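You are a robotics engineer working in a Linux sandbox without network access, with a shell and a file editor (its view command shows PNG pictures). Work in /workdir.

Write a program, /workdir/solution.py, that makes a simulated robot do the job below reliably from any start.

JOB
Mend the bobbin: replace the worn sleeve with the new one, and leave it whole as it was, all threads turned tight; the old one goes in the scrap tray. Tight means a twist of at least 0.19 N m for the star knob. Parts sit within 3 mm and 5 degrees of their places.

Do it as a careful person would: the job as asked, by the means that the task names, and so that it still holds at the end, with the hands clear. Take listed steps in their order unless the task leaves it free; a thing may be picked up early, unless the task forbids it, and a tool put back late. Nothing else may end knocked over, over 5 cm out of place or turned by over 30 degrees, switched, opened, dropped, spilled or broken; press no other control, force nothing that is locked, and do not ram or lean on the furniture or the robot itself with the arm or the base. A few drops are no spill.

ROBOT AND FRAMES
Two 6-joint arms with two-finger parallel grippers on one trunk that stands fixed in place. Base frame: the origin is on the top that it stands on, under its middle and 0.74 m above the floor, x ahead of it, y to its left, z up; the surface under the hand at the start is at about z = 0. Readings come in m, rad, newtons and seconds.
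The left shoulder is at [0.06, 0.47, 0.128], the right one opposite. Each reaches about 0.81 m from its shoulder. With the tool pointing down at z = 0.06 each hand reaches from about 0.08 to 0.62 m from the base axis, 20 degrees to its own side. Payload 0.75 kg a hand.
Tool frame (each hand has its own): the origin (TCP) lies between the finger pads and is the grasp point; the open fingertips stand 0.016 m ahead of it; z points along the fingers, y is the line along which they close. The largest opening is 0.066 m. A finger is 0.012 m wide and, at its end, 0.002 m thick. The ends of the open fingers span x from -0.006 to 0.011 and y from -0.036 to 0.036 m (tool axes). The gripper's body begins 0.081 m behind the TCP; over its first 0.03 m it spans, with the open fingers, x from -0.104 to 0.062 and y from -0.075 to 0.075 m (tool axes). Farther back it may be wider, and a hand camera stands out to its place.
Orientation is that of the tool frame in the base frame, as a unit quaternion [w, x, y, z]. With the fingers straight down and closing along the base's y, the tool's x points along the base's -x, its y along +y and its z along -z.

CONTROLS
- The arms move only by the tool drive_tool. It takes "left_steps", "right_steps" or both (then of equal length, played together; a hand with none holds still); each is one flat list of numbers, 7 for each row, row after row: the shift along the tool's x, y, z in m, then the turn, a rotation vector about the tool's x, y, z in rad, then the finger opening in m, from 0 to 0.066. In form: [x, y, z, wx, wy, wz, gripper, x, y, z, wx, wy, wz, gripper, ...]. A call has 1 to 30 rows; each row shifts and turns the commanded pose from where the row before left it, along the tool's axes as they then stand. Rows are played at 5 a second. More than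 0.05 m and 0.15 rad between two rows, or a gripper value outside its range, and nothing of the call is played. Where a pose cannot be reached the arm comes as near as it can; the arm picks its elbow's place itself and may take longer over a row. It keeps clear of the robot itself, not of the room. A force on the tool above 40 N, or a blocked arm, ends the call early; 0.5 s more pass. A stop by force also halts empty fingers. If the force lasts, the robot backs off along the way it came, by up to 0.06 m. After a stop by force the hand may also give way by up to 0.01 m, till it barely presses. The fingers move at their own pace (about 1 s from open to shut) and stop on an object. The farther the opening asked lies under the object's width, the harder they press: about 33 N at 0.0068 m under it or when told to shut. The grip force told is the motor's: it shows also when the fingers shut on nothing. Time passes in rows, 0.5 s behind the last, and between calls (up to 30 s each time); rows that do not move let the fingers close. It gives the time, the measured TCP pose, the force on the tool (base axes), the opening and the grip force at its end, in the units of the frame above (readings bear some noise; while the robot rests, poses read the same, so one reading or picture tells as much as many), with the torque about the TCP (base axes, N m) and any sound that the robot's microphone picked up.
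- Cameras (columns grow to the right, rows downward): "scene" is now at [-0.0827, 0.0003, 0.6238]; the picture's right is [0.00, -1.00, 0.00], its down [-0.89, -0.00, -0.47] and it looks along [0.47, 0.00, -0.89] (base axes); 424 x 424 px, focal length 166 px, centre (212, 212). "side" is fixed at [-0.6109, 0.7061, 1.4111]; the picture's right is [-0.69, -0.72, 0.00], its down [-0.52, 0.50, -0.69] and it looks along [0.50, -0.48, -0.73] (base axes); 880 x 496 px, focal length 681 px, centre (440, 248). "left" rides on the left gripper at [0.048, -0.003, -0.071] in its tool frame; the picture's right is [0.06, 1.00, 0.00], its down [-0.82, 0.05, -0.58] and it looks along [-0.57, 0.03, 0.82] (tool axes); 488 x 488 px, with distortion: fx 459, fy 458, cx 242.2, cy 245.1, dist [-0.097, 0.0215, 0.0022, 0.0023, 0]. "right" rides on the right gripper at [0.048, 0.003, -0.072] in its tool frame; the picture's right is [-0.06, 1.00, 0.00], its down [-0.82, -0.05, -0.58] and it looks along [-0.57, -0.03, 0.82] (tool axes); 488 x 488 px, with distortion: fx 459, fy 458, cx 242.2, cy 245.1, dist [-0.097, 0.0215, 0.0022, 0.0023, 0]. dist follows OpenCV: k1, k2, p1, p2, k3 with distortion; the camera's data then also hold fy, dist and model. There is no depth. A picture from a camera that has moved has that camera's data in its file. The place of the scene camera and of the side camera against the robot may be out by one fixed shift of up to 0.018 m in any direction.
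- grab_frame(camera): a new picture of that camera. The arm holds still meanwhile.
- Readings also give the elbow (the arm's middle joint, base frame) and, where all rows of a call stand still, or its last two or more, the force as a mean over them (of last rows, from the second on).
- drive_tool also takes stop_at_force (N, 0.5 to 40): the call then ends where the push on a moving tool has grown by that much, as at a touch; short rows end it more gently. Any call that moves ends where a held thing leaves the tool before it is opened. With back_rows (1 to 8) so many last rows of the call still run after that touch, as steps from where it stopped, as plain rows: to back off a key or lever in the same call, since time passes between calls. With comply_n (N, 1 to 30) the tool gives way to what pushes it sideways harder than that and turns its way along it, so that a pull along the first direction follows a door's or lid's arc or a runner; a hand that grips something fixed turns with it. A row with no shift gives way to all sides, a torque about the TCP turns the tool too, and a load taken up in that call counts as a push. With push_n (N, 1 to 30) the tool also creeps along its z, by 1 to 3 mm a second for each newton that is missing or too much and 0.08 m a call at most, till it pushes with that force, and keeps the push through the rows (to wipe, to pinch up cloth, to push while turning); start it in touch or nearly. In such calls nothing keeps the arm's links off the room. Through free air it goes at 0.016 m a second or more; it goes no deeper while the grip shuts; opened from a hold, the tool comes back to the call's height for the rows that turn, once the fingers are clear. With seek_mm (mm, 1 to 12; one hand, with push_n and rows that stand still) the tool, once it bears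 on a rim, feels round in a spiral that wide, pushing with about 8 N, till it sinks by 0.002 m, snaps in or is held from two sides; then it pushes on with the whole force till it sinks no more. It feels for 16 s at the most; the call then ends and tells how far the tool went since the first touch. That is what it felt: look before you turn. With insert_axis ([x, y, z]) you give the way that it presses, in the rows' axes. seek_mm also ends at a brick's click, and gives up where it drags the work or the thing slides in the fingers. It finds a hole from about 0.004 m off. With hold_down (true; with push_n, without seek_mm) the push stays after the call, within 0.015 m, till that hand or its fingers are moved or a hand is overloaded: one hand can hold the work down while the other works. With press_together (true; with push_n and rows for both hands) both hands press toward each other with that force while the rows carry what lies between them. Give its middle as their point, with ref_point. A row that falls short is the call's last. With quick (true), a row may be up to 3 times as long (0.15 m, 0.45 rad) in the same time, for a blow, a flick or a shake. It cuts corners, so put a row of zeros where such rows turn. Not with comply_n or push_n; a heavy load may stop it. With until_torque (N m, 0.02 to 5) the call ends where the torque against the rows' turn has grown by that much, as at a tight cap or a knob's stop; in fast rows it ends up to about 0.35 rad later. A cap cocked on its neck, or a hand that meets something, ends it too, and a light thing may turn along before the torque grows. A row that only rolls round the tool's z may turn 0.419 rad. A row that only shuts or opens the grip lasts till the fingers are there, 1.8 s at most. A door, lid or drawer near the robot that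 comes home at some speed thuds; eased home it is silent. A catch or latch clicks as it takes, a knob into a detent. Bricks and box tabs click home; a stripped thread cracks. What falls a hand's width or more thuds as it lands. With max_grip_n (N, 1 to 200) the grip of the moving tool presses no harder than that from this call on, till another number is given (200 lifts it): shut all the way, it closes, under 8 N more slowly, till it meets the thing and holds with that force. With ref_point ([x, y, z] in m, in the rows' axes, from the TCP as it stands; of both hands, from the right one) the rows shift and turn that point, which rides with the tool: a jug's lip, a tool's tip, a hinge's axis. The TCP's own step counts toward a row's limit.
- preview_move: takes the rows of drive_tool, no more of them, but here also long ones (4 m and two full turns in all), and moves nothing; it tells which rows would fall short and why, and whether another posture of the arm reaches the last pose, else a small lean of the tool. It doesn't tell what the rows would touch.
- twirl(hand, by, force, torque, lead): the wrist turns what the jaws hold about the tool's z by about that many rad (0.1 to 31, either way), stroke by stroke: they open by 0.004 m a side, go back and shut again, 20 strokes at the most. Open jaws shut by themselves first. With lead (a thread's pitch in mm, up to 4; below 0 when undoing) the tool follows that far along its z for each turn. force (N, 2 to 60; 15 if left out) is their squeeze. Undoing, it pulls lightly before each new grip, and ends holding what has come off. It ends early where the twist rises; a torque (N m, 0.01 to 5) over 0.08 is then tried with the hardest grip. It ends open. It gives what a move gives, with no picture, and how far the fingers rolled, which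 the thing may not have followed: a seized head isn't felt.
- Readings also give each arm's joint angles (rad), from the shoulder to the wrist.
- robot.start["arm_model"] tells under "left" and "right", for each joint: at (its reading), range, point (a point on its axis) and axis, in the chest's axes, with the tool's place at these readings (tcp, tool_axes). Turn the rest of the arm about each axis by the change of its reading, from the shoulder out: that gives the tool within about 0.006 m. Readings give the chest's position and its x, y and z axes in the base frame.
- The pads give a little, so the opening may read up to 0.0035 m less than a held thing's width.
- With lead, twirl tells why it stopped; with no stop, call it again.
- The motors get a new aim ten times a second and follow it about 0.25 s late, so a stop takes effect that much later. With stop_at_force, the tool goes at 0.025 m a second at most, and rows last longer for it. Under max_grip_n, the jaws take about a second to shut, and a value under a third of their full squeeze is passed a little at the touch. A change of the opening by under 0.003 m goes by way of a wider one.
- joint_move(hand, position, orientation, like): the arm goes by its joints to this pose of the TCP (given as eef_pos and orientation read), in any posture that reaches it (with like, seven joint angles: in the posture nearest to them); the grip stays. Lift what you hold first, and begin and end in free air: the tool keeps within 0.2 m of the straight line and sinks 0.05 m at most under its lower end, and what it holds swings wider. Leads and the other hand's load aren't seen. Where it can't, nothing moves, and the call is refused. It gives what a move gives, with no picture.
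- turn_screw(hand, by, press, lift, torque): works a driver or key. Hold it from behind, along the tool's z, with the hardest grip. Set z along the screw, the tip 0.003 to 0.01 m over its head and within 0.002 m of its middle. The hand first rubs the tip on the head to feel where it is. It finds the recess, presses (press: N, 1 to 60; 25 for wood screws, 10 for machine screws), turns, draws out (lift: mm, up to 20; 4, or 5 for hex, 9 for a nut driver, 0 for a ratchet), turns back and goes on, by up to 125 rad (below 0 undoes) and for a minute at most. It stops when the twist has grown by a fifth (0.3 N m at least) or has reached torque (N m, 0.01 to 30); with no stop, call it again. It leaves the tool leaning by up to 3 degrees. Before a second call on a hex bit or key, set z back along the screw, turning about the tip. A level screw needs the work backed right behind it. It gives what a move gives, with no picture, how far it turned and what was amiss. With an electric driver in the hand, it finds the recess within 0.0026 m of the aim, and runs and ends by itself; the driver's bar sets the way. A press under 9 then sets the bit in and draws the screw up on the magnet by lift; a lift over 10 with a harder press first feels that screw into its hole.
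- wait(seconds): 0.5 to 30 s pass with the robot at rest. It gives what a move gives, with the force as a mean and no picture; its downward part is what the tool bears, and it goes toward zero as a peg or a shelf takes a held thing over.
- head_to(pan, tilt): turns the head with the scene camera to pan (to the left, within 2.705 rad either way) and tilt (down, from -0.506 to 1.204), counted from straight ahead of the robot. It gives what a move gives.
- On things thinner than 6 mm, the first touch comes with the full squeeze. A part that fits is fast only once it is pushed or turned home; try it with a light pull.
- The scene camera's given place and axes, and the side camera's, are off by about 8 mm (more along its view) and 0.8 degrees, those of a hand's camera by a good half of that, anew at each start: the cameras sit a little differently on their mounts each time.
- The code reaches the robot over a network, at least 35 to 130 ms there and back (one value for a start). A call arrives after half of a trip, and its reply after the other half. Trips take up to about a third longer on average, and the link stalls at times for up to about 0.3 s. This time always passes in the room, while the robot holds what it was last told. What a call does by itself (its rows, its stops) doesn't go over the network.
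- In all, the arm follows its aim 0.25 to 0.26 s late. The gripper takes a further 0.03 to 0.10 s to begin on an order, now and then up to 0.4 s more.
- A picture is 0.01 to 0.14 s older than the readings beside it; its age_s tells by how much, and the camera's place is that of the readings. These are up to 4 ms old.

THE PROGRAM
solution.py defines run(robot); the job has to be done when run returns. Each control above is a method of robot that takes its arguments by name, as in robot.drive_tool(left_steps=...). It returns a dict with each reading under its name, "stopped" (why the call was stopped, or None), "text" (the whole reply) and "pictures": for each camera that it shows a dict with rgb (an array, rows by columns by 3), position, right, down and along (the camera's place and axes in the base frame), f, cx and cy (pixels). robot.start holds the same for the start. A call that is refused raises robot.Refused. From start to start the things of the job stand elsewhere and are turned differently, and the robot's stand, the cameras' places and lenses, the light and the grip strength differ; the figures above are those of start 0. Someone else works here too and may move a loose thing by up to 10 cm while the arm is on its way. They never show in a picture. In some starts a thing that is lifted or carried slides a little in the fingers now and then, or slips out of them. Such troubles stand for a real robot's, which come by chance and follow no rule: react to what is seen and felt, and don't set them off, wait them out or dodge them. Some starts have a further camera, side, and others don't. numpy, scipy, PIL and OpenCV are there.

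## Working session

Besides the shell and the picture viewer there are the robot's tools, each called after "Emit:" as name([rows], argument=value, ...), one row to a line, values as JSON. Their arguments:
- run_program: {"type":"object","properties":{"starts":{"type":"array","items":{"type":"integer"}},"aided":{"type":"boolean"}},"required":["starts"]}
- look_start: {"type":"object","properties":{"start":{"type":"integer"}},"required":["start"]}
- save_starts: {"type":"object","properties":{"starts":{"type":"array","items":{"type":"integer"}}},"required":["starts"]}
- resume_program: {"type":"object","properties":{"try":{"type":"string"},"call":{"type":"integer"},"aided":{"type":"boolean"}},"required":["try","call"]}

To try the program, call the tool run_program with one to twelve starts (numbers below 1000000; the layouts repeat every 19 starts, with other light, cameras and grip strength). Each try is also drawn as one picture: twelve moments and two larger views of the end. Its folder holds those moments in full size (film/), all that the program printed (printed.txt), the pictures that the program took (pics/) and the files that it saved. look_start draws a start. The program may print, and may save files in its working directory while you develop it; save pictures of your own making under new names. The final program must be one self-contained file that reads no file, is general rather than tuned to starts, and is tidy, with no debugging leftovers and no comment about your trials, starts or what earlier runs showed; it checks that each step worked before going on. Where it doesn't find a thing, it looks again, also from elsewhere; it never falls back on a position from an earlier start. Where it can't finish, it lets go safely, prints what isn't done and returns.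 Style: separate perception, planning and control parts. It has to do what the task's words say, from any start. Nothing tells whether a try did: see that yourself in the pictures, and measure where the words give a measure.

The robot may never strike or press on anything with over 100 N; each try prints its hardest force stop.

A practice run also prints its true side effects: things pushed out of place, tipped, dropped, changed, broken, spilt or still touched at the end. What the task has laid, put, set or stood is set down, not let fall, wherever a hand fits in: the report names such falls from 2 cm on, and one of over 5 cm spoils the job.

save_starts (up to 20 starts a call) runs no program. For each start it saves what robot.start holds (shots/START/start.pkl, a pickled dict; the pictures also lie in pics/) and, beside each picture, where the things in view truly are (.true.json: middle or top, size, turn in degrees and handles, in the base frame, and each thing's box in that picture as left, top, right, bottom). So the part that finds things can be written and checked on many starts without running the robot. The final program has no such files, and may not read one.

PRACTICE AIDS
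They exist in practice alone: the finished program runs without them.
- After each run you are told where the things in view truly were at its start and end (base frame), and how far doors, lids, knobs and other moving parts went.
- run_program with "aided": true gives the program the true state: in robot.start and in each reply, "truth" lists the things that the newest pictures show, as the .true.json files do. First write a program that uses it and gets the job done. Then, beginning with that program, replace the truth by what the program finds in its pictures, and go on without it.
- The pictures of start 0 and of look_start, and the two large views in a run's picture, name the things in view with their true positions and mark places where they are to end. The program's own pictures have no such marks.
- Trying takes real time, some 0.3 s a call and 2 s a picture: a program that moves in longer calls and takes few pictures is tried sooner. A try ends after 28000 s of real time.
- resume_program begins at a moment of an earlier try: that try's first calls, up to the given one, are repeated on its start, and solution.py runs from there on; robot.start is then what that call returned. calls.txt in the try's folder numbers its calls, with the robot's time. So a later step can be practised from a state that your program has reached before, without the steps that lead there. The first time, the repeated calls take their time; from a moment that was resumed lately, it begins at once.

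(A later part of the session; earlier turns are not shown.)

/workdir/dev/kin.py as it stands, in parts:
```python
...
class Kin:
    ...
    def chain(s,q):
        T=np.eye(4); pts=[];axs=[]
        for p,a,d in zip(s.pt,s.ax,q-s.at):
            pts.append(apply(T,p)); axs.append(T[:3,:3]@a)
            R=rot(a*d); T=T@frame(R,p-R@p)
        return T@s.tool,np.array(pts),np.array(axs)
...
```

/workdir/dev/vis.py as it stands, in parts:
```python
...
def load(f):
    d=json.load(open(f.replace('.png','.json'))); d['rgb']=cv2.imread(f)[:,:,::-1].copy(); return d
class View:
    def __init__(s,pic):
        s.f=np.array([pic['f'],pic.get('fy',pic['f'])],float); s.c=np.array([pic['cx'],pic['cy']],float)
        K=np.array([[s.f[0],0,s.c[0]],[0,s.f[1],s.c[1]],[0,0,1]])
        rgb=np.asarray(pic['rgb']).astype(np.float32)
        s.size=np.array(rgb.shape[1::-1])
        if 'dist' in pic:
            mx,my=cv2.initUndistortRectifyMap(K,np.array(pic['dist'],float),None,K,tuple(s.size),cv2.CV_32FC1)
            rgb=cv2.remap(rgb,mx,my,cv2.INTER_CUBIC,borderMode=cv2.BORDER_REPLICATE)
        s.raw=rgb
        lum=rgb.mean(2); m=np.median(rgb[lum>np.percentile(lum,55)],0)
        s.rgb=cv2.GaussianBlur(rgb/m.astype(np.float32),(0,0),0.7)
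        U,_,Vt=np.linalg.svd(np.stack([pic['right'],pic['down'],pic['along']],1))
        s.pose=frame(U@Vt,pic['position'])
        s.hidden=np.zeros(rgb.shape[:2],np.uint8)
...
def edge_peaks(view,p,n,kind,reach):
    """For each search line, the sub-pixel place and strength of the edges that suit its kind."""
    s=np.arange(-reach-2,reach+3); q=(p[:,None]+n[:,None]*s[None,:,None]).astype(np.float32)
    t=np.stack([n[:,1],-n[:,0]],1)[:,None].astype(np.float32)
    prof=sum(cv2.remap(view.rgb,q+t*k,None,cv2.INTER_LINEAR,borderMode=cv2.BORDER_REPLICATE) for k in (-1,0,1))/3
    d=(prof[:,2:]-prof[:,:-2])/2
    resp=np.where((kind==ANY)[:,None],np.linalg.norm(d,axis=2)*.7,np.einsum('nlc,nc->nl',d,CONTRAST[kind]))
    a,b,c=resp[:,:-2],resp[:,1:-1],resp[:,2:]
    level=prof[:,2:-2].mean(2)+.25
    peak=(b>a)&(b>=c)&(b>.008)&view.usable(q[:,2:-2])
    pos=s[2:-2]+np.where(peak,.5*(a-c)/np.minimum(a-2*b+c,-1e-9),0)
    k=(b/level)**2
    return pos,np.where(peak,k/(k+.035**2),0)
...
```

```bash
mkdir -p /workdir/dev/parts; cd /workdir/dev/parts; cat > p0_base.py <<'E'
"""Mends the sanding bobbin: knob off, worn sleeve into the tray, new sleeve on, knob tight.

Perception fits the parts' outlines to the pictures and keeps one Kalman estimate of the parts
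and of the arms' own errors. Planning picks postures and ways that keep clear of the room.
Control drives the soft joints. The job ties them together and checks every step.
"""
from types import SimpleNamespace

import cv2
import numpy as np
from scipy.spatial.transform import Rotation

HANDS = ('left', 'right')
UP = np.array([0.0, 0.0, 1.0])
WIDE_OPEN = 0.066

# Sizes in metres. Each thing's frame lies in the middle of its underside, z up.
PLATE = (0.0509, 0.0661, 0.0115)
COLLAR_R, COLLAR_TOP = 0.0293, 0.030
DRUM_R, DRUM_TOP = 0.025, 0.119
STUD_R, STUD_TOP = 0.004, 0.133
PITCH = 0.0015
SLEEVE_R, BORE_R, SLEEVE_H = 0.0275, 0.0255, 0.088
FLANGE_R, FLANGE_H = 0.0269, 0.0031
STAR_R, STAR_LOBE, STAR_FOOT, STAR_EDGE, KNOB_H = 0.0198, 0.0018, 0.0179, 0.0294, 0.0321
TRAY, TRAY_FLOOR = (0.060, 0.075, 0.035), 0.004
LEAFLET_HALF, LEAFLET_DEPTH, LEAFLET_LEAN, LEAFLET_H = 0.21, 0.193, 0.125, 0.265


class Trouble(Exception):
    """A step did not work out."""


# =================================================================================================
# Geometry
# =================================================================================================

def frame(turn=np.eye(3), place=(0, 0, 0)):
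    pose = np.eye(4)
    pose[:3, :3], pose[:3, 3] = turn, place
    return pose


def shift(x=0.0, y=0.0, z=0.0):
    return frame(place=(x, y, z))


def rot(vector):
    return cv2.Rodrigues(np.asarray(vector, float))[0]


def rotvec(matrix):
    return Rotation.from_matrix(matrix).as_rotvec()


def spin(angle):
    return frame(rot(UP * angle))


def twist(six):
    return frame(rot(six[3:]), six[:3])


def inv(pose):
    return frame(pose[:3, :3].T, -pose[:3, :3].T @ pose[:3, 3])


def apply(pose, points):
    return points @ pose[:3, :3].T + pose[:3, 3]


def adjoint(pose):
    turn = pose[:3, :3]
    return np.block([[turn, np.cross(pose[:3, 3], turn.T).T], [np.zeros((3, 3)), turn]])


def unit(vectors):
    return vectors / np.maximum(np.linalg.norm(vectors, axis=-1, keepdims=True), 1e-12)


def circle(count):
    angle = np.arange(count) * 2 * np.pi / count
    return np.stack([np.cos(angle), np.sin(angle), 0 * angle], 1)


def lean(pose):
    """The angle between a frame's z axis and its parent's."""
    return np.arccos(np.clip(pose[2, 2], -1, 1))


def heading(pose):
    return np.arctan2(pose[1, 0], pose[0, 0])


def wrap(angle):
    return (angle + np.pi) % (2 * np.pi) - np.pi


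def axes_frame(columns, place):
    u, _, vt = np.linalg.svd(np.array(columns, float).T)
    return frame(u @ vt, place)


class Chain:
    """The kinematics of one arm."""

    def __init__(self, start, hand):
        model = start['arm_model'][hand]
        chest = axes_frame(start['chest axes'], start['chest position'])
        self.moving = [i for i, (low, high) in enumerate(model['range']) if high > low]
        self.start = np.array(model['at'])[self.moving]
        self.low, self.high = np.array(model['range'])[self.moving].T
        self.points = apply(chest, np.array(model['point'])[self.moving])
        self.axes = unit(np.array(model['axis'])[self.moving] @ chest[:3, :3].T)
        self.start_tool = chest @ axes_frame(model['tool_axes'], model['tcp'])
        self.shoulder = self.points[1]

    def links(self, joints):
        """The tool's pose, and a point and the direction of each joint's axis."""
        pose, points, axes = np.eye(4), [], []
        for point, axis, angle in zip(self.points, self.axes, joints - self.start):
            points.append(apply(pose, point))
            axes.append(pose[:3, :3] @ axis)
            turn = rot(axis * angle)
            pose = pose @ frame(turn, point - turn @ point)
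        return pose @ self.start_tool, np.array(points), np.array(axes)

    def tool(self, joints):
        return self.links(joints)[0]

    def solve(self, goal, seed):
        """The joint angles near the seed that put the tool at the goal, or None."""
        joints = np.array(seed, float)
        for _ in range(30):
            pose, points, axes = self.links(joints)
            miss = np.r_[goal[:3, 3] - pose[:3, 3], rotvec(goal[:3, :3] @ pose[:3, :3].T)]
            if np.abs(miss).max() < 3e-5:
                return joints
            rates = np.vstack([np.cross(axes, pose[:3, 3] - points).T, axes.T])
            step = np.linalg.solve(rates.T @ rates + 1e-5 * np.eye(6), rates.T @ miss)
            joints = joints + step * min(1, 0.5 / np.abs(step).max())
        return None

    def margin(self, joints):
        """How far a posture is from the joints' ends and from a stretched elbow or wrist."""
        _, points, _ = self.links(joints)
        upper, fore = unit(points[2] - points[1]), unit(points[4] - points[2])
        bend = np.arccos(np.clip(upper @ fore, -1, 1))
        return min((joints - self.low).min(), (self.high - joints).min(), bend - 0.3,
                   joints[4] - 0.15)


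E
cat > p1_vision.py <<'E'
# =================================================================================================
# Perception: pictures, outlines and the fit between them
# =================================================================================================

# The kinds of edge, named after the colour inside, and how red, green and blue change outwards.
BLUE, DARK, RED, TAN, YELLOW, LIGHT, ANY, UNSEEN = 0, 1, 2, 3, 4, 5, 6, -1
CONTRAST = np.array([[1, 0, -1], [0.5, 0.5, 0.5], [-1.4, 1, 0.4], [-1, 0, 1], [-0.5, -0.5, 1],
                     [-0.5, -0.5, -0.5], [0, 0, 0]], np.float32)

# One finger in the tool frame: the corners of its tip and the edges that run back from them.
FINGER_TIP = np.array([[-0.0008, 0, 0.016], [0.0091, 0, 0.016]])
FINGER_EDGE = np.array([[-0.366, 0.103, -1], [0.182, 0.109, -1]])


class View:
    """A picture, freed of lens distortion and colour cast."""

    def __init__(self, picture, camera):
        self.camera = camera
        self.focal = np.array([picture['f'], picture.get('fy', picture['f'])], float)
        self.centre = np.array([picture['cx'], picture['cy']], float)
        self.given = axes_frame([picture[k] for k in ('right', 'down', 'along')], picture['position'])
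        self.raw = np.asarray(picture['rgb']).astype(np.float32)
        self.size = np.array(self.raw.shape[1::-1])
        if 'dist' in picture:
            lens = np.eye(3)
            lens[[0, 1], [0, 1]], lens[:2, 2] = self.focal, self.centre
            maps = cv2.initUndistortRectifyMap(lens, np.array(picture['dist'], float), None, lens,
                                               tuple(self.size.tolist()), cv2.CV_32FC1)
            self.raw = cv2.remap(self.raw, *maps, cv2.INTER_CUBIC, borderMode=cv2.BORDER_REPLICATE)
        light = self.raw.mean(2)
        self.balance(np.median(self.raw[light >= np.percentile(light, 55)], 0))
        self.hidden = np.zeros(light.shape, np.uint8)

    def balance(self, neutral):
        self.rgb = cv2.GaussianBlur(self.raw / np.maximum(neutral, 1).astype(np.float32), (0, 0), 0.7)

    def project(self, points):
        return points[..., :2] / np.maximum(points[..., 2:], 1e-3) * self.focal + self.centre

    def sample(self, image, pixels):
        """The image's values at the pixels, and zero outside it."""
        whole = np.round(pixels).astype(int)
        inside = ((whole >= 2) & (whole < self.size - 2)).all(-1)
        whole = np.clip(whole, 0, self.size - 1)
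        return (image[whole[..., 1], whole[..., 0]].T * inside.T).T

    def usable(self, pixels):
        return self.sample(self.hidden == 0, pixels)

    def hide_fingers(self, tool, opening):
        """Masks the camera's own fingers; tool is the tool's pose in the camera's frame."""
        self.hidden[:] = 0
        for side in (-1, 1):
            tip = (FINGER_TIP + [0, opening / 2, 0]) * [1, side, 1]
            back = tip + FINGER_EDGE * [1, side, 1] * [[0.095], [0.065]]
            corners = self.project(apply(tool, np.vstack([tip, back[::-1]])))
            cv2.fillPoly(self.hidden, [np.round(corners).astype(np.int32)], 1)
        self.hidden = cv2.dilate(self.hidden, np.ones((11, 11), np.uint8))


class Outline:
    """Samples of the edges of one thing as seen from an eye, and the tubes that it fills."""

    def __init__(self, eye):
        self.eye, self.edges, self.tubes = eye, [], []

    def add(self, points, along, outward, kind):
        self.edges.append((points, np.broadcast_to(along, points.shape),
                           np.broadcast_to(outward, points.shape), np.broadcast_to(kind, len(points))))

    def corner(self, points, along, face_a, face_b, kind, crease=UNSEEN):
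        """An edge between two faces: a contour where one of them shows, a crease where both do."""
        shown = sum(((self.eye - points) * face).sum(1) > 0 for face in (face_a, face_b))
        self.add(points, along, face_a + face_b, np.array([UNSEEN, kind, crease])[shown])

    def ring(self, radius, z, up, kind, crease=UNSEEN, count=48, inner=False):
        ray = circle(count)
        self.corner(ray * radius + UP * z, np.cross(UP, ray), -ray if inner else ray, UP * up, kind, crease)

    def sides(self, radius, low, high, kind, count):
        distance = np.hypot(*self.eye[:2])
        heights = low + (high - low) * (np.arange(count) + 0.5) / count
        for side in (-1, 1):
            angle = np.arctan2(self.eye[1], self.eye[0]) + side * np.arccos(min(1, radius / distance))
            ray = np.array([np.cos(angle), np.sin(angle), 0])
            self.add(ray * radius + heights[:, None] * UP, UP, ray,
                     kind if distance > 1.1 * radius else UNSEEN)

    def rectangle(self, half_x, half_y, z, up, kind, count):
        for outward in circle(4):
            along = np.cross(UP, outward)
            spread = np.linspace(-0.92, 0.92, count)[:, None]
            self.corner((outward + along * spread) * [half_x, half_y, 0] + UP * z, along, outward,
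                        UP * up, kind)

    def tube(self, radius, low, high, bore=0.0, middle=(0, 0)):
        self.tubes.append((radius - 3e-4, bore + 3e-4 if bore else 0, low, high, np.r_[middle, 0]))

    def hides(self, points):
        """Which of the points lie behind this thing."""
        hit = np.zeros(len(points), bool)
        way = points - self.eye
        rise = np.where(abs(way[:, 2]) < 1e-9, 1e-9, way[:, 2])
        for radius, bore, low, high, middle in self.tubes:
            eye = self.eye - middle
            ends = np.sort([(low - eye[2]) / rise, (high - eye[2]) / rise], 0).clip(0, 1)
            closest = (-(way[:, :2] @ eye[:2]) / np.maximum((way[:, :2] ** 2).sum(1), 1e-12)).clip(*ends)
            off = np.linalg.norm(eye[:2] + np.vstack([closest, ends])[..., None] * way[:, :2], axis=2)
            hit |= (ends[0] < ends[1]) & (off[0] < radius) & (off[1:].max(0) > bore)
        return hit


def draw_stand(shape):
    shape.rectangle(*PLATE, 1, BLUE, 26)
    shape.ring(COLLAR_R, COLLAR_TOP - 0.0025, 1, ANY, ANY, 40)
    shape.sides(DRUM_R, COLLAR_TOP, DRUM_TOP - 0.003, DARK, 22)
    shape.ring(DRUM_R, DRUM_TOP - 0.001, 1, DARK, count=40)
    shape.sides(STUD_R, DRUM_TOP, STUD_TOP - 0.001, ANY, 5)
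    shape.tube(COLLAR_R, COLLAR_TOP - 0.006, COLLAR_TOP - 0.003)
    shape.tube(DRUM_R, COLLAR_TOP, DRUM_TOP - 0.002)
    shape.tube(STUD_R, DRUM_TOP, STUD_TOP)


def draw_sleeve(shape, kind):
    shape.sides(SLEEVE_R, 0, SLEEVE_H, kind, 22)
    for z, up in ((0, -1), (SLEEVE_H, 1)):
        shape.ring(SLEEVE_R, z, up, ANY if up > 0 else kind, ANY if kind == RED else UNSEEN)
        shape.ring(BORE_R, z, up, ANY, LIGHT, inner=True)
    shape.tube(SLEEVE_R, 2e-4, SLEEVE_H - 2e-4, BORE_R)


def draw_knob(shape):
    shape.ring(FLANGE_R, FLANGE_H, 1, ANY, count=60)
    shape.ring(FLANGE_R, 0, -1, ANY, count=60)
    ray = circle(72)
    angle = np.arctan2(ray[:, 1:2], ray[:, :1])
    radius = STAR_R + STAR_LOBE * np.cos(6 * angle)
    along = unit(np.cross(UP, ray) * radius - ray * 6 * STAR_LOBE * np.sin(6 * angle))
    outward = np.cross(along, UP)
    bevel = unit(outward + UP)
    shape.corner(ray * radius + UP * STAR_FOOT, along, outward, -UP, DARK)
    shape.corner(ray * radius + UP * STAR_EDGE, along, outward, bevel, DARK)
    shape.corner(ray * radius * 0.857 + UP * KNOB_H, along, bevel, UP, DARK)
    shape.tube(FLANGE_R, 0, FLANGE_H)
    shape.tube(STAR_R - STAR_LOBE, STAR_FOOT, STAR_EDGE)
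    for lobe in circle(6):
        shape.tube(0.0063, STAR_FOOT, STAR_EDGE, middle=lobe[:2] * (STAR_R + STAR_LOBE - 0.0063))


def draw_tray(shape):
    shape.rectangle(*TRAY, 1, YELLOW, 26)
    shape.rectangle(*TRAY[:2], 0, -1, YELLOW, 26)


def draw_fingers(shape, opening):
    for side in (-1, 1):
        near, far = (FINGER_TIP + [0, opening / 2, 0]) * [1, side, 1]
        inner, outer = FINGER_EDGE * [1, side, 1]
        for first, span, outward, count in ((near, inner * 0.045, (-1, -side, 0), 24),
                                            (far, near - far, (0, -side, 1), 12),
                                            (far, outer * 0.02, (1, 0.2 * side, 0.3), 14)):
            part = (np.arange(count)[:, None] + 0.7) / (count + 0.4)
            shape.add(first + part * span, unit(span), np.array(outward, float), DARK)


DRAWINGS = {'stand': draw_stand, 'knob': draw_knob, 'tray': draw_tray,
            'worn': lambda shape: draw_sleeve(shape, TAN), 'new': lambda shape: draw_sleeve(shape, RED)}


class Matcher:
    """Fits the outlines of some things to the edges in a view.

    things maps a name to its pose in the camera's frame and its drawing. Those in names are
    fitted, each by a small twist in its own frame; the others only hide what is behind them.
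    The twists are basis @ u, where u has a unit normal prior.
    """

    def __init__(self, view, things, names, basis):
        self.view, self.things, self.names, self.basis = view, things, names, basis

    def predict(self, u):
        """The visible samples: pixel, outward normal, kind, owner, and pixels moved per unit of u."""
        twists = dict(zip(self.names, (self.basis @ u).reshape(-1, 6)))
        shapes = {}
        for name, (pose, draw) in self.things.items():
            pose = pose @ twist(twists[name]) if name in twists else pose
            shapes[name] = pose, Outline(inv(pose)[:3, 3])
            draw(shapes[name][1])
        parts = []
        for index, name in enumerate(self.names):
            pose, shape = shapes[name]
            local, along, outward, kind = (np.concatenate(column) for column in zip(*shape.edges))
            points, probes = apply(pose, local), apply(pose, local + outward * 2e-4)
            pixel = self.view.project(points)
            normal = unit(self.view.project(apply(pose, local + along * 1e-4)) - pixel)[:, ::-1] * [1, -1]
            normal *= np.where(((self.view.project(probes) - pixel) * normal).sum(1) < 0, -1, 1)[:, None]
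            seen = (kind != UNSEEN) & (points[:, 2] > 0.02) & self.view.usable(pixel)
            for other_pose, other in shapes.values():
                seen[seen] = ~other.hides(apply(inv(other_pose), probes[seen]))
            local, points, normal = local[seen], points[seen], normal[seen]
            slope = normal * self.view.focal / points[:, 2:]
            slope = np.c_[slope, -(slope * points[:, :2]).sum(1) / points[:, 2]] @ pose[:3, :3]
            rates = np.c_[slope, np.cross(local, slope)] @ self.basis[6 * index:6 * index + 6]
            parts.append((pixel[seen], normal, kind[seen], np.full(seen.sum(), index), rates))
        fields = (np.concatenate(column) for column in zip(*parts))
        return SimpleNamespace(**dict(zip(('pixel', 'normal', 'kind', 'owner', 'rates'), fields)))

    def edges_across(self, samples, reach):
        """Along each sample's normal: the place and strength of the best edges of its kind."""
        steps = np.arange(-reach - 2, reach + 3)
        line = (samples.pixel[:, None] + samples.normal[:, None] * steps[:, None]).astype(np.float32)
        aside = (samples.normal[:, None, ::-1] * [1, -1]).astype(np.float32)
        colour = sum(cv2.remap(self.view.rgb, line + aside * k, None, cv2.INTER_LINEAR,
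                               borderMode=cv2.BORDER_REPLICATE) for k in (-1, 0, 1)) / 3
        change = (colour[:, 2:] - colour[:, :-2]) / 2
        answer = np.where((samples.kind == ANY)[:, None], 0.7 * np.linalg.norm(change, axis=2),
                          np.einsum('nlc,nc->nl', change, CONTRAST[samples.kind]))
        before, here, after = answer[:, :-2], answer[:, 1:-1], answer[:, 2:]
        peak = (here > before) & (here >= after) & (here > 0.008) & self.view.usable(line[:, 2:-2])
        place = steps[2:-2] + peak * 0.5 * (before - after) / np.minimum(before - 2 * here + after, -1e-9)
        contrast = (here / (colour[:, 2:-2].mean(2) + 0.25)) ** 2
        strength = peak * contrast / (contrast + 0.035 ** 2)
        best = np.argsort(-strength, 1)[:, :6]
        return np.take_along_axis(place, best, 1), np.take_along_axis(strength, best, 1)

    def climb(self, samples, reach, widths, prior_offset, steps):
        """Moves each trial step to the nearest best fit, under ever narrower kernels."""
        place, strength = self.edges_across(samples, reach)
        rates, grid = samples.rates, np.arange(-2 * reach, 2 * reach + 1) / 2
        rows, size = np.arange(len(rates)), rates.shape[1]
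        products = (rates[:, :, None] * rates[:, None]).reshape(len(rates), -1)
        for width in widths:
            pull = strength[:, None] * np.exp(-0.5 * ((grid[:, None] - place[:, None]) / width) ** 2)
            score, target = pull.max(2), np.take_along_axis(place, pull.argmax(2), 1)
            variance = (3 * width) ** 2
            for _ in range(4):
                cell = np.round((steps @ rates.T + reach) * 2).astype(int)
                inside = (cell >= 0) & (cell < len(grid))
                cell = cell.clip(0, len(grid) - 1)
                weight = score[rows, cell] * inside
                information = (weight @ products).reshape(-1, size, size) / variance + np.eye(size)
                drive = (weight * target[rows, cell]) @ rates / variance - prior_offset
                steps = np.linalg.solve(information, drive[..., None])[..., 0]
        merit = weight.sum(1) - ((prior_offset + steps) ** 2).sum(1)
        best = merit.argmax()
        return SimpleNamespace(u=prior_offset + steps[best], weight=weight[best], merit=merit[best],
                               information=information[best], samples=samples)

    def refine(self, u, spread):
        random, wide = np.random.default_rng(0), int(np.clip(2.5 * spread, 8, 24))
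        for reach, widths, trials in ((wide, (wide / 6, 1.5), 60), (8, (1.5, 1), 60), (5, (1,), 0),
                                      (5, (0.8,), 0)):
            samples = self.predict(u)
            if len(samples.pixel) < 25:
                return None
            stiffness = samples.rates.T @ samples.rates / len(samples.rates) / (reach / 5) ** 2
            scatter = np.linalg.cholesky(np.linalg.inv(stiffness + np.eye(len(u))))
            steps = np.vstack([0 * u, random.normal(size=(trials, len(u))) @ scatter.T])
            fit = self.climb(samples, reach, widths, u, steps)
            u = fit.u
        fit.support = fit.weight.mean()
        return fit

    def likely_shifts(self, samples, span, step=3):
        """The three shifts under which the outline best matches the blurred picture."""
        cells = int(span / step) + 1
        soft = cv2.GaussianBlur(self.view.rgb, (0, 0), 3)[::step, ::step]
        gain = (self.view.hidden[::step, ::step] == 0)[..., None] / (soft.mean(2, keepdims=True) + 0.25)
        slopes = [np.pad(np.gradient(soft, axis=axis) * gain, [(cells, cells + 1)] * 2 + [(0, 0)])
                  @ CONTRAST.T for axis in (1, 0)]
        score = np.zeros((2 * cells + 1,) * 2)
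        for (x, y), normal, kind in zip(np.round(samples.pixel / step).astype(int), samples.normal,
                                        samples.kind):
            window = np.s_[y:y + len(score), x:x + len(score), kind]
            answer = normal[0] * slopes[0][window] + normal[1] * slopes[1][window]
            score += answer * np.where(answer > 0, answer, -0.3 * answer) / (answer ** 2 + 0.05 ** 2)
        shifts = []
        for _ in range(3):
            y, x = np.unravel_index(score.argmax(), score.shape)
            shifts.append(np.array([x - cells, y - cells]) * step)
            score[max(0, y - 5):y + 6, max(0, x - 5):x + 6] = -np.inf
        return shifts

    def fit(self):
        size = self.basis.shape[1]
        samples = self.predict(np.zeros(size))
        if len(samples.pixel) < 25:
            return None
        rates, count = samples.rates, len(samples.rates)
        spread = np.percentile(np.linalg.norm(rates, axis=1), 80)
        shifts = self.likely_shifts(samples, min(3.5 * spread, 150)) if spread > 4 else []
        best = None
        for offset in shifts + [np.zeros(2)]:
            u = np.linalg.solve(rates.T @ rates + 4 * count * np.eye(size), rates.T @ (samples.normal @ offset))
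            fit = self.refine(u, spread)
            if fit and (best is None or fit.merit > best.merit):
                best = fit
            if best and best.support > 0.62:
                break
        return best


E
cat > p2_belief.py <<'E'
# =================================================================================================
# Perception: what is believed about the arms and the things
# =================================================================================================

def doubt(across, along, tilt, turn):
    """The covariance of a pose from deviations in metres and degrees, about its z axis and across."""
    return np.diag([across, across, along, *np.radians([tilt, tilt, turn])]) ** 2


class Belief:
    """A Kalman estimate of each arm's joint errors and of the pose of every camera and thing.

    Cameras and things hang from a parent: the room (None), a hand or another thing.
    """

    NAMES = HANDS + ('left eye', 'right eye', 'scene eye') + tuple(DRAWINGS)
    JOINT_ERROR = np.radians([1.2, 1.2, 1.5, 2.5, 2.5, 2.5])
    JOINT_DRIFT = np.radians([0.08, 0.08, 0.1, 0.15, 0.15, 0.2])

    def __init__(self, start):
        self.block = {name: np.s_[6 * i:6 * i + 6] for i, name in enumerate(self.NAMES)}
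        self.cov = np.zeros((6 * len(self.NAMES),) * 2)
        self.chain = {hand: Chain(start, hand) for hand in HANDS}
        self.joints = {hand: self.chain[hand].start for hand in HANDS}
        self.error = {hand: np.zeros(6) for hand in HANDS}
        self.opening = {hand: start[hand + '_opening'] for hand in HANDS}
        self.parent, self.local, self.given_mount = {}, {}, {}
        for hand in HANDS:
            self.loosen(hand, np.diag(self.JOINT_ERROR ** 2))
            self.given_mount[hand] = inv(self.pose(hand)) @ View(start['pictures'][hand], hand).given
            self.place(hand + ' eye', self.given_mount[hand], doubt(0.003, 0.005, 0.4, 0.4), hand)

    def pose(self, name, within=None):
        if within is not None:
            return inv(self.pose(within)) @ self.pose(name)
        if name is None:
            return np.eye(4)
        if name in HANDS:
            return self.chain[name].tool(self.joints[name] + self.error[name])
        return self.pose(self.parent[name]) @ self.local[name]

    def motion(self, name):
        """How a frame moves in the room for each component of the estimate's error."""
        rates = np.zeros((6, len(self.cov)))
        if name in HANDS:
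            _, points, axes = self.chain[name].links(self.joints[name] + self.error[name])
            rates[:, self.block[name]] = np.vstack([np.cross(points, axes).T, axes.T])
        elif name is not None:
            rates = self.motion(self.parent[name])
            rates[:, self.block[name]] = adjoint(self.pose(name))
        return rates

    def sway(self, name, within):
        """The same as seen from another frame, as a twist in the frame's own axes."""
        return adjoint(inv(self.pose(name))) @ (self.motion(name) - self.motion(within))

    def loosen(self, name, cov):
        self.cov[self.block[name], self.block[name]] += cov

    def place(self, name, pose, cov, parent=None):
        """Forgets all about a thing and starts again from a guess."""
        self.parent[name], self.local[name] = parent, pose
        self.cov[self.block[name]] = self.cov[:, self.block[name]] = 0
        self.loosen(name, cov)

    def attach(self, name, parent, cov):
        """From now on the thing moves with the parent."""
        change = np.eye(len(self.cov))
        change[self.block[name]] = self.sway(name, parent)
        self.local[name], self.parent[name] = self.pose(name, parent), parent
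        self.cov = change @ self.cov @ change.T
        self.loosen(name, cov)

    def forget(self, name):
        self.parent.pop(name, None)
        self.local.pop(name, None)

    def things(self):
        return [name for name in DRAWINGS if name in self.local]

    def read_tool(self, hand, pose, seed=None):
        """Takes in where the motors say that the tool is."""
        seed = self.joints[hand] if seed is None else seed
        joints = self.chain[hand].solve(pose, seed)
        joints = seed if joints is None else joints
        moved = np.abs(joints - self.joints[hand])
        share = np.r_[[moved[:5].max()] * 5, moved.max()].clip(0, 0.5) / 0.5
        self.loosen(hand, np.diag(self.JOINT_DRIFT ** 2 * share))
        self.joints[hand] = joints

    def correct(self, rates, expected, change, left):
        """Updates from a quantity whose covariance fell from expected to left as it moved by change."""
        gain = self.cov @ rates.T @ np.linalg.inv(expected)
        self.cov = self.cov - gain @ (expected - left) @ gain.T
        self.cov = (self.cov + self.cov.T) / 2
        step = gain @ change
        for hand in HANDS:
            self.error[hand] = self.error[hand] + step[self.block[hand]]
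        for name in self.local:
            self.local[name] = self.local[name] @ twist(step[self.block[name]])

    def require(self, name, within, misfit, deviations):
        """Takes in that misfit(the thing's pose in the other frame) is about zero."""
        pose = self.pose(name, within)
        slope = np.array([misfit(pose @ twist(step)) - misfit(pose) for step in 1e-5 * np.eye(6)]).T / 1e-5
        rates = slope @ self.sway(name, within)
        expected = rates @ self.cov @ rates.T + np.diag(np.square(deviations))
        self.correct(rates, expected, -misfit(pose), 0 * expected)

    def match(self, view, names, slack):
        """Fits the named things in the view; slack is the error of the drawing itself."""
        eye = view.camera + ' eye'
        things = {name: (self.pose(name, eye), DRAWINGS[name]) for name in self.things()}
        if view.camera in names:
            opening = self.opening[view.camera]
            things = {view.camera: (self.pose(view.camera, eye), lambda shape: draw_fingers(shape, opening))}
        elif view.camera in HANDS:
            view.hide_fingers(self.pose(view.camera, eye), self.opening[view.camera])
        rates = np.vstack([self.sway(name, eye) for name in names])
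        expected = rates @ self.cov @ rates.T + np.kron(np.eye(len(names)), slack)
        basis = np.linalg.cholesky(expected)
        fit = Matcher(view, things, names, basis).fit()
        if fit:
            fit.evidence = rates, expected, basis @ fit.u, basis @ np.linalg.inv(fit.information) @ basis.T
        return fit

    def observe(self, view, *names, least=0.35, slack=doubt(2e-4, 2e-4, 0.1, 0.2)):
        """Corrects the estimate from the view. Tells whether the things were there to be seen."""
        fit = self.match(view, names, slack)
        if fit is None or fit.support < least:
            return False
        self.correct(*fit.evidence)
        return True


E
cat > p3_survey.py <<'E'
# =================================================================================================
# Perception: finding things on the table
# =================================================================================================

class Survey:
    """The table as the scene camera sees it, with colours taken against the table's own."""

    def __init__(self, view, eye):
        self.view, self.eye = view, eye
        grid = np.stack(np.meshgrid(np.linspace(0.1, 0.5, 20), np.linspace(-0.25, 0.35, 30), [0]), -1)
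        colours = view.sample(view.raw, self.pixels(grid.reshape(-1, 3)))
        view.balance(np.median(colours[colours.mean(1) >= np.percentile(colours.mean(1), 40)], 0))
        red, green, blue = np.log(np.maximum(view.rgb, 0.03)).transpose(2, 0, 1)
        self.light, self.blueness, self.redness = (red + green + blue) / 3, blue - red, red - green

    def pixels(self, points):
        return self.view.project(apply(inv(self.eye), points))

    def places(self, pixels, height):
        """Where the rays through the pixels meet a level plane."""
        rays = np.c_[(pixels - self.view.centre) / self.view.focal, np.ones(len(pixels))] @ self.eye[:3, :3].T
        return self.eye[:3, 3] + rays * (height - self.eye[2, 3]) / np.minimum(rays[:, 2:], -1e-3)

    def patches(self, mask, height):
        """The places of the mask's connected patches within the arms' reach, the largest first."""
        joined = cv2.morphologyEx(mask.astype(np.uint8), cv2.MORPH_CLOSE, np.ones((3, 3), np.uint8))
        count, labels, stats, _ = cv2.connectedComponentsWithStats(joined)
        found = []
        for label in 1 + np.argsort(-stats[1:, cv2.CC_STAT_AREA]):
            if stats[label, cv2.CC_STAT_AREA] >= 12:
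                places = self.places(np.argwhere(labels == label)[:, ::-1], height)
                x, y, _ = places.mean(0)
                if -0.1 < x < 0.75 and -0.75 < y < 0.56:
                    found.append(places)
        return found

    def rectangles(self, mask, size):
        """Poses for a flat rectangle of this size, its long side along y."""
        for places in self.patches(mask, size[2]):
            middle, (first, second), angle = cv2.minAreaRect(places[:, :2].astype(np.float32))
            if 0.5 < max(first, second) / size[1] / 2 < 1.5 and min(first, second) > 0.6 * size[0]:
                yield shift(*middle) @ spin(wrap(2 * np.radians(angle + 90 * (first > second))) / 2)

    def stands(self):
        return self.rectangles(self.blueness > 0.3, PLATE)

    def trays(self):
        return self.rectangles((self.blueness < -0.35) & (self.redness < 0.2), (*TRAY[:2], 0.025))

    def red_sleeves(self):
        for places in self.patches((self.redness > 0.35) & (self.blueness < -0.25), 0.05):
            yield shift(*places.mean(0)[:2])

    def leaflet(self):
        """The pose of the middle of the leaflet's front foot, x pointing backwards, or None."""
        paper = (self.light > 0.06) & (self.blueness > 0.06) & (self.redness > -0.09)
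        table = (abs(self.blueness) < 0.06) & (abs(self.redness) < 0.05) & (self.light > -0.5)
        patches = self.patches(paper, 0.08)
        if not patches or len(patches[0]) < 300:
            return None
        whiteness = cv2.GaussianBlur(paper - table.astype(np.float32), (0, 0), 1.0)
        across, rise = np.linspace(-1, 1, 21) * (LEAFLET_HALF - 0.01), np.linspace(0.03, 0.9, 10)
        slope = np.array([LEAFLET_LEAN, 0, LEAFLET_H])
        side = np.array([0, 1.0, 0])
        inside = np.vstack([across[:, None] * side + 0.04 * slope] +
                           [rise[:, None] * slope + end * side for end in across[[0, -1]]])
        outside = np.vstack([across[:, None] * side - [0.012, 0, 0]] +
                            [rise[:, None] * slope + 1.1 * end * side for end in across[[0, -1]]])
        best = np.r_[patches[0].mean(0)[:2], 0.0]
        for span in (0.16, 0.03):
            steps, top = np.linspace(-span, span, 21), (-np.inf, best)
            places = best[:2] + np.stack(np.meshgrid(steps, steps), -1).reshape(-1, 2)
            for angle in best[2] + 4 * steps:
                score = 0
                for points, sign in ((inside, 1), (outside, -1)):
                    pixels = self.pixels(apply(spin(angle), points) + np.c_[places, 0 * places[:, 0]][:, None])
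                    score = score + sign * self.view.sample(whiteness, pixels).sum(1)
                if score.max() > top[0]:
                    top = score.max(), np.r_[places[score.argmax()], angle]
            best = top[1]
        return shift(*best[:2]) @ spin(best[2])


E
cat > ../build.sh <<'E'
#!/bin/sh
cd /workdir/dev && cat parts/p*.py > core.py
E
chmod +x ../build.sh; ../build.sh; cd /workdir; cat > dev/t_survey.py <<'E'
import sys; sys.path.insert(0,'/workdir/dev')
import pickle, json, glob, time
from core import *
np.set_printoptions(precision=3,suppress=True,linewidth=170)
ims=[]
for i in range(19):
    s=pickle.load(open(f'shots/{i}/start.pkl','rb')); t={}
    for f in sorted(glob.glob(f'shots/{i}/pics/*.true.json')):
        for x in json.load(open(f))['things']:
            if not(x['name']=='leaflet' and x['centre'][1]>0): t[x['name']]=x
    v=View(s['pictures']['scene'],'scene'); t0=time.time(); S=Survey(v,v.given)
    out=f'{i}'
    for n,g in (('bobbin stand',S.stands()),('scrap tray',S.trays()),('new sleeve',S.red_sleeves())):
        g=list(g); tr=np.array(t[n]['centre'][:2]) if n in t else np.zeros(2)
        out+=f' | {n[:3]} {len(g)} '+(f'{((g[0][:2,3]-tr)*1e3).round()} {np.degrees(heading(g[0])):.0f}' if g else '')
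    L=S.leaflet(); im=np.clip(v.raw,0,255).astype(np.uint8)[:,:,::-1].copy()
    if L is not None:
        c=apply(L,np.array([LEAFLET_DEPTH/2,0,0]))[:2]
        out+=f' | leaf {c} {np.degrees(heading(L)):.0f}'+(f' true {t["leaflet"]["centre"][:2]} {t["leaflet"]["yaw"]+90}' if 'leaflet' in t else '')
        P=apply(L,np.array([[0,-.21,0],[0,.21,0],[.125,.21,.265],[.125,-.21,.265]])); cv2.polylines(im,[S.pixels(P).round().astype(np.int32)],True,(0,0,255))
    ims.append(im); print(out,'%.1f'%(time.time()-t0))
ims.append(0*im); cv2.imwrite('pics/m.png',np.vstack([np.hstack(ims[k:k+5]) for k in range(0,20,5)]))
E
export OMP_NUM_THREADS=1 OPENBLAS_NUM_THREADS=1; python3 dev/t_survey.py
```

```text
0 | bob 3 [12. -0.] -2 | scr 1 [11.  5.] 2 | new 2 [-3.  9.] 0 | leaf [ 0.57  -0.414] 4 true [0.548, -0.406] 3.0 0.1
1 | bob 5 [  84. -480.] -0 | scr 1 [0. 7.] 3 | new 3 [ 224. -228.] 0 | leaf [ 0.376 -0.325] 1 true [0.371, -0.333] 0.0 0.1
2 | bob 3 [-7. -4.] -0 | scr 1 [-9. -6.] 4 | new 3 [-21.   5.] 0 | leaf [ 0.423 -0.489] 8 true [0.414, -0.406] 9.0 0.2
3 | bob 3 [13.  4.] 1 | scr 1 [176. 161.] 3 | new 3 [-4. 14.] 0 | leaf [ 0.456 -0.396] 2 true [0.431, -0.399] 2.0 0.1
4 | bob 3 [-17.   0.] -1 | scr 1 [149. 155.] 3 | new 3 [-26.   7.] 0 | leaf [ 0.456 -0.404] -8 true [0.462, -0.403] 0.0 0.1
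5 | bob 3 [-0.  6.] -1 | scr 1 [ 3. 13.] 2 | new 4 [-16.  12.] 0 | leaf [ 0.356 -0.437] 4 true [0.35, -0.312] 5.0 0.1
6 | bob 4 [7. 7.] -0 | scr 1 [ 7. 12.] 3 | new 3 [-7. 16.] 0 | leaf [ 0.448 -0.536] 7 true [0.421, -0.427] 6.0 0.1
7 | bob 3 [160. -81.] -0 | scr 1 [161. 155.] 2 | new 3 [-18.  11.] 0 | leaf [ 0.676 -0.431] 7 true [0.482, -0.392] 6.0 0.1
8 | bob 3 [ 314. -472.] 58 | scr 1 [181. 152.] 3 | new 3 [-2.  5.] 0 | leaf [ 0.555 -0.341] -18 true [0.502, -0.414] -19.0 0.1
9 | bob 4 [ -2. -14.] 1 | scr 1 [ -3. -10.] 3 | new 3 [-22.  -4.] 0 | leaf [ 0.444 -0.473] 11 true [0.445, -0.468] 11.0 0.2
10 | bob 3 [-6. -4.] -1 | scr 1 [-5. -1.] 3 | new 3 [-20.   5.] 0 | leaf [ 0.428 -0.341] 12 true [0.434, -0.336] 12.0 0.1
11 | bob 3 [14.  0.] -1 | scr 1 [281. 159.] 2 | new 2 [-6.  6.] 0 | leaf [ 0.568 -0.403] 8 true [0.546, -0.404] 6.0 0.1
12 | bob 4 [8. 3.] -1 | scr 1 [223. 109.] 3 | new 3 [-7. 11.] 0 | leaf [ 0.491 -0.436] -29 true [0.486, -0.447] -19.0 0.1
13 | bob 4 [3. 1.] 0 | scr 1 [ 2. 14.] 3 | new 3 [-8.  4.] 0 | leaf [ 0.352 -0.334] 5 true [0.337, -0.335] 6.0 0.2
14 | bob 3 [  7. -13.] 1 | scr 1 [218.  94.] 3 | new 3 [-12.   2.] 0 | leaf [ 0.443 -0.43 ] -0 true [0.421, -0.419] 5.0 0.1
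15 | bob 3 [-9.  8.] -0 | scr 1 [-8. 14.] 3 | new 3 [-25.  15.] 0 | leaf [ 0.548 -0.378] 0 true [0.555, -0.394] 1.0 0.1
16 | bob 3 [19. 11.] 1 | scr 1 [15. 22.] 3 | new 2 [ 3. 14.] 0 | leaf [ 0.547 -0.364] 14 true [0.519, -0.373] 15.0 0.1
17 | bob 3 [8. 1.] -0 | scr 1 [ 7. 10.] 3 | new 3 [-8.  5.] 0 | leaf [ 0.423 -0.324] -0 true [0.411, -0.323] 3.0 0.2
18 | bob 3 [ 1. 10.] -0 | scr 1 [ 3. 12.] 3 | new 3 [-13.  26.] 0 | leaf [ 0.475 -0.426] 16 true [0.474, -0.44] 16.0 0.2
```

View /workdir/pics/m.png

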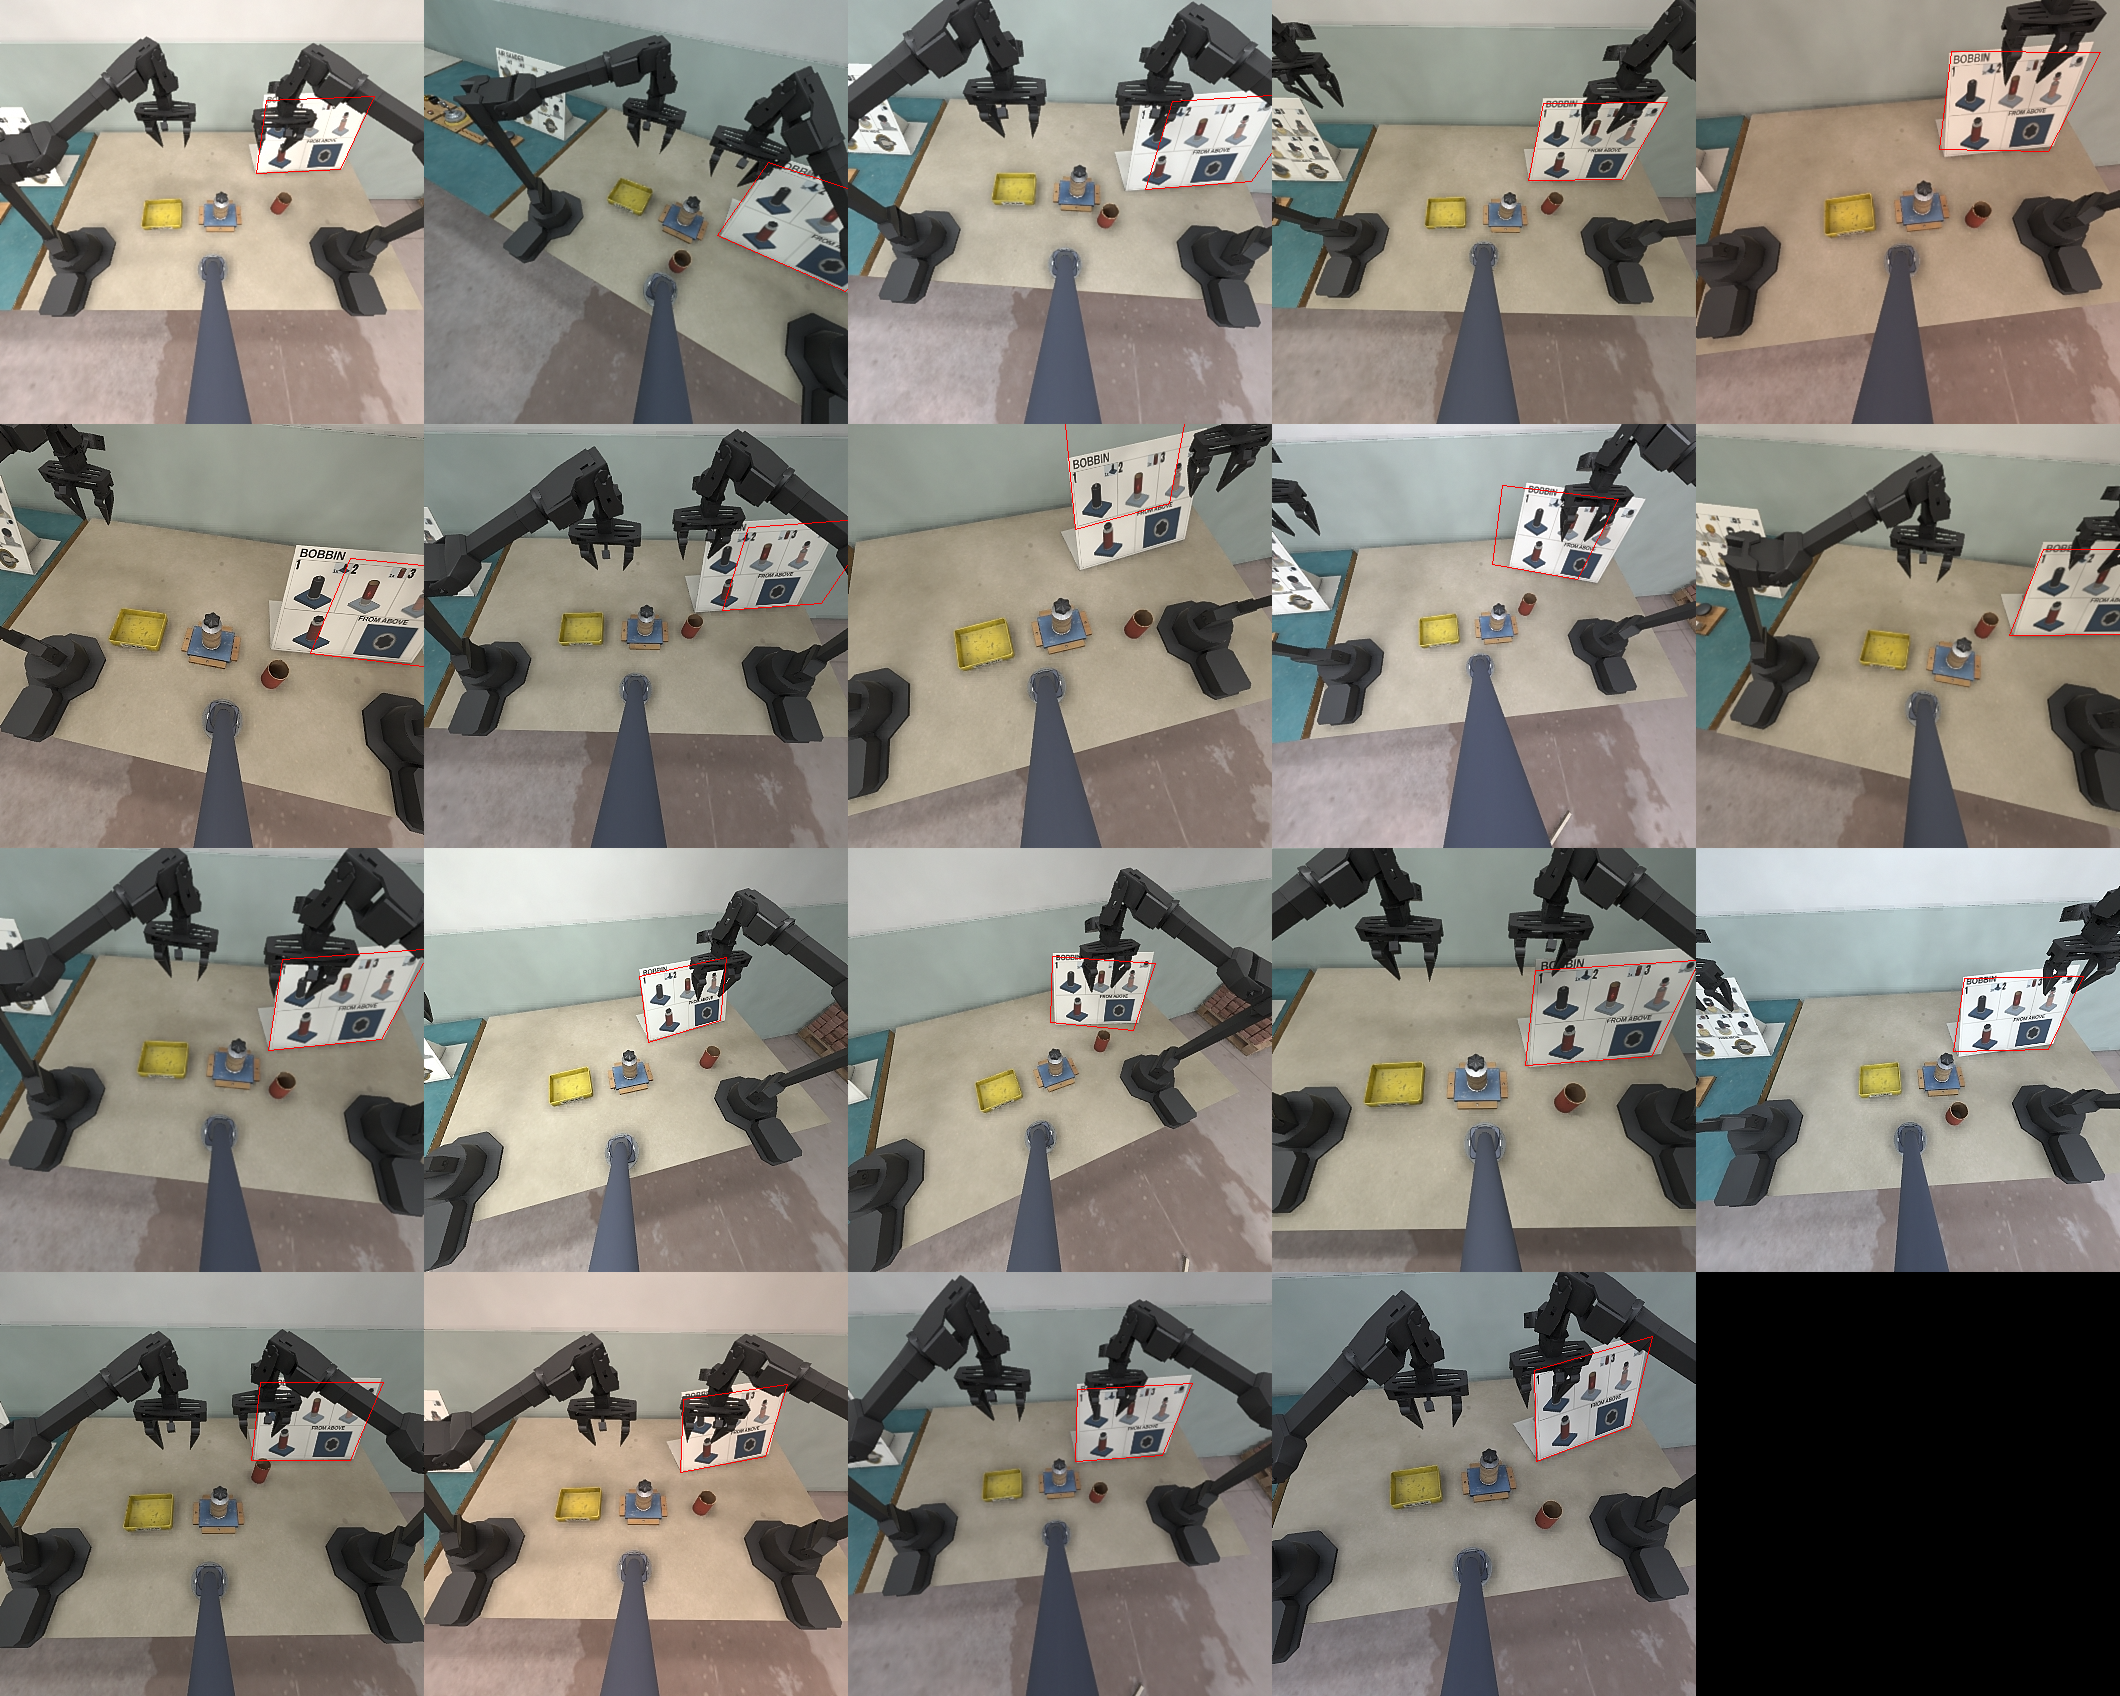

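```bash
cd /workdir; export OMP_NUM_THREADS=1 OPENBLAS_NUM_THREADS=1; cat > dev/t_m.py <<'E'
import sys; sys.path.insert(0,'/workdir/dev')
import pickle
from core import *
rows=[]
for i in (2,5,7,8,12,13):
    s=pickle.load(open(f'shots/{i}/start.pkl','rb'))
    v=View(s['pictures']['scene'],'scene'); S=Survey(v,v.given)
    f=lambda a,k: cv2.applyColorMap(np.clip(128+a*k,0,255).astype(np.uint8),cv2.COLORMAP_JET)[:280,124:]
    rows.append(np.vstack([np.clip(v.raw,0,255).astype(np.uint8)[:280,124:,::-1],f(S.light,300),f(S.blueness,500),f(S.redness,800)]))
cv2.imwrite('pics/m.png',np.hstack(rows))
E
python3 dev/t_m.py
```

```text
(no output)
```

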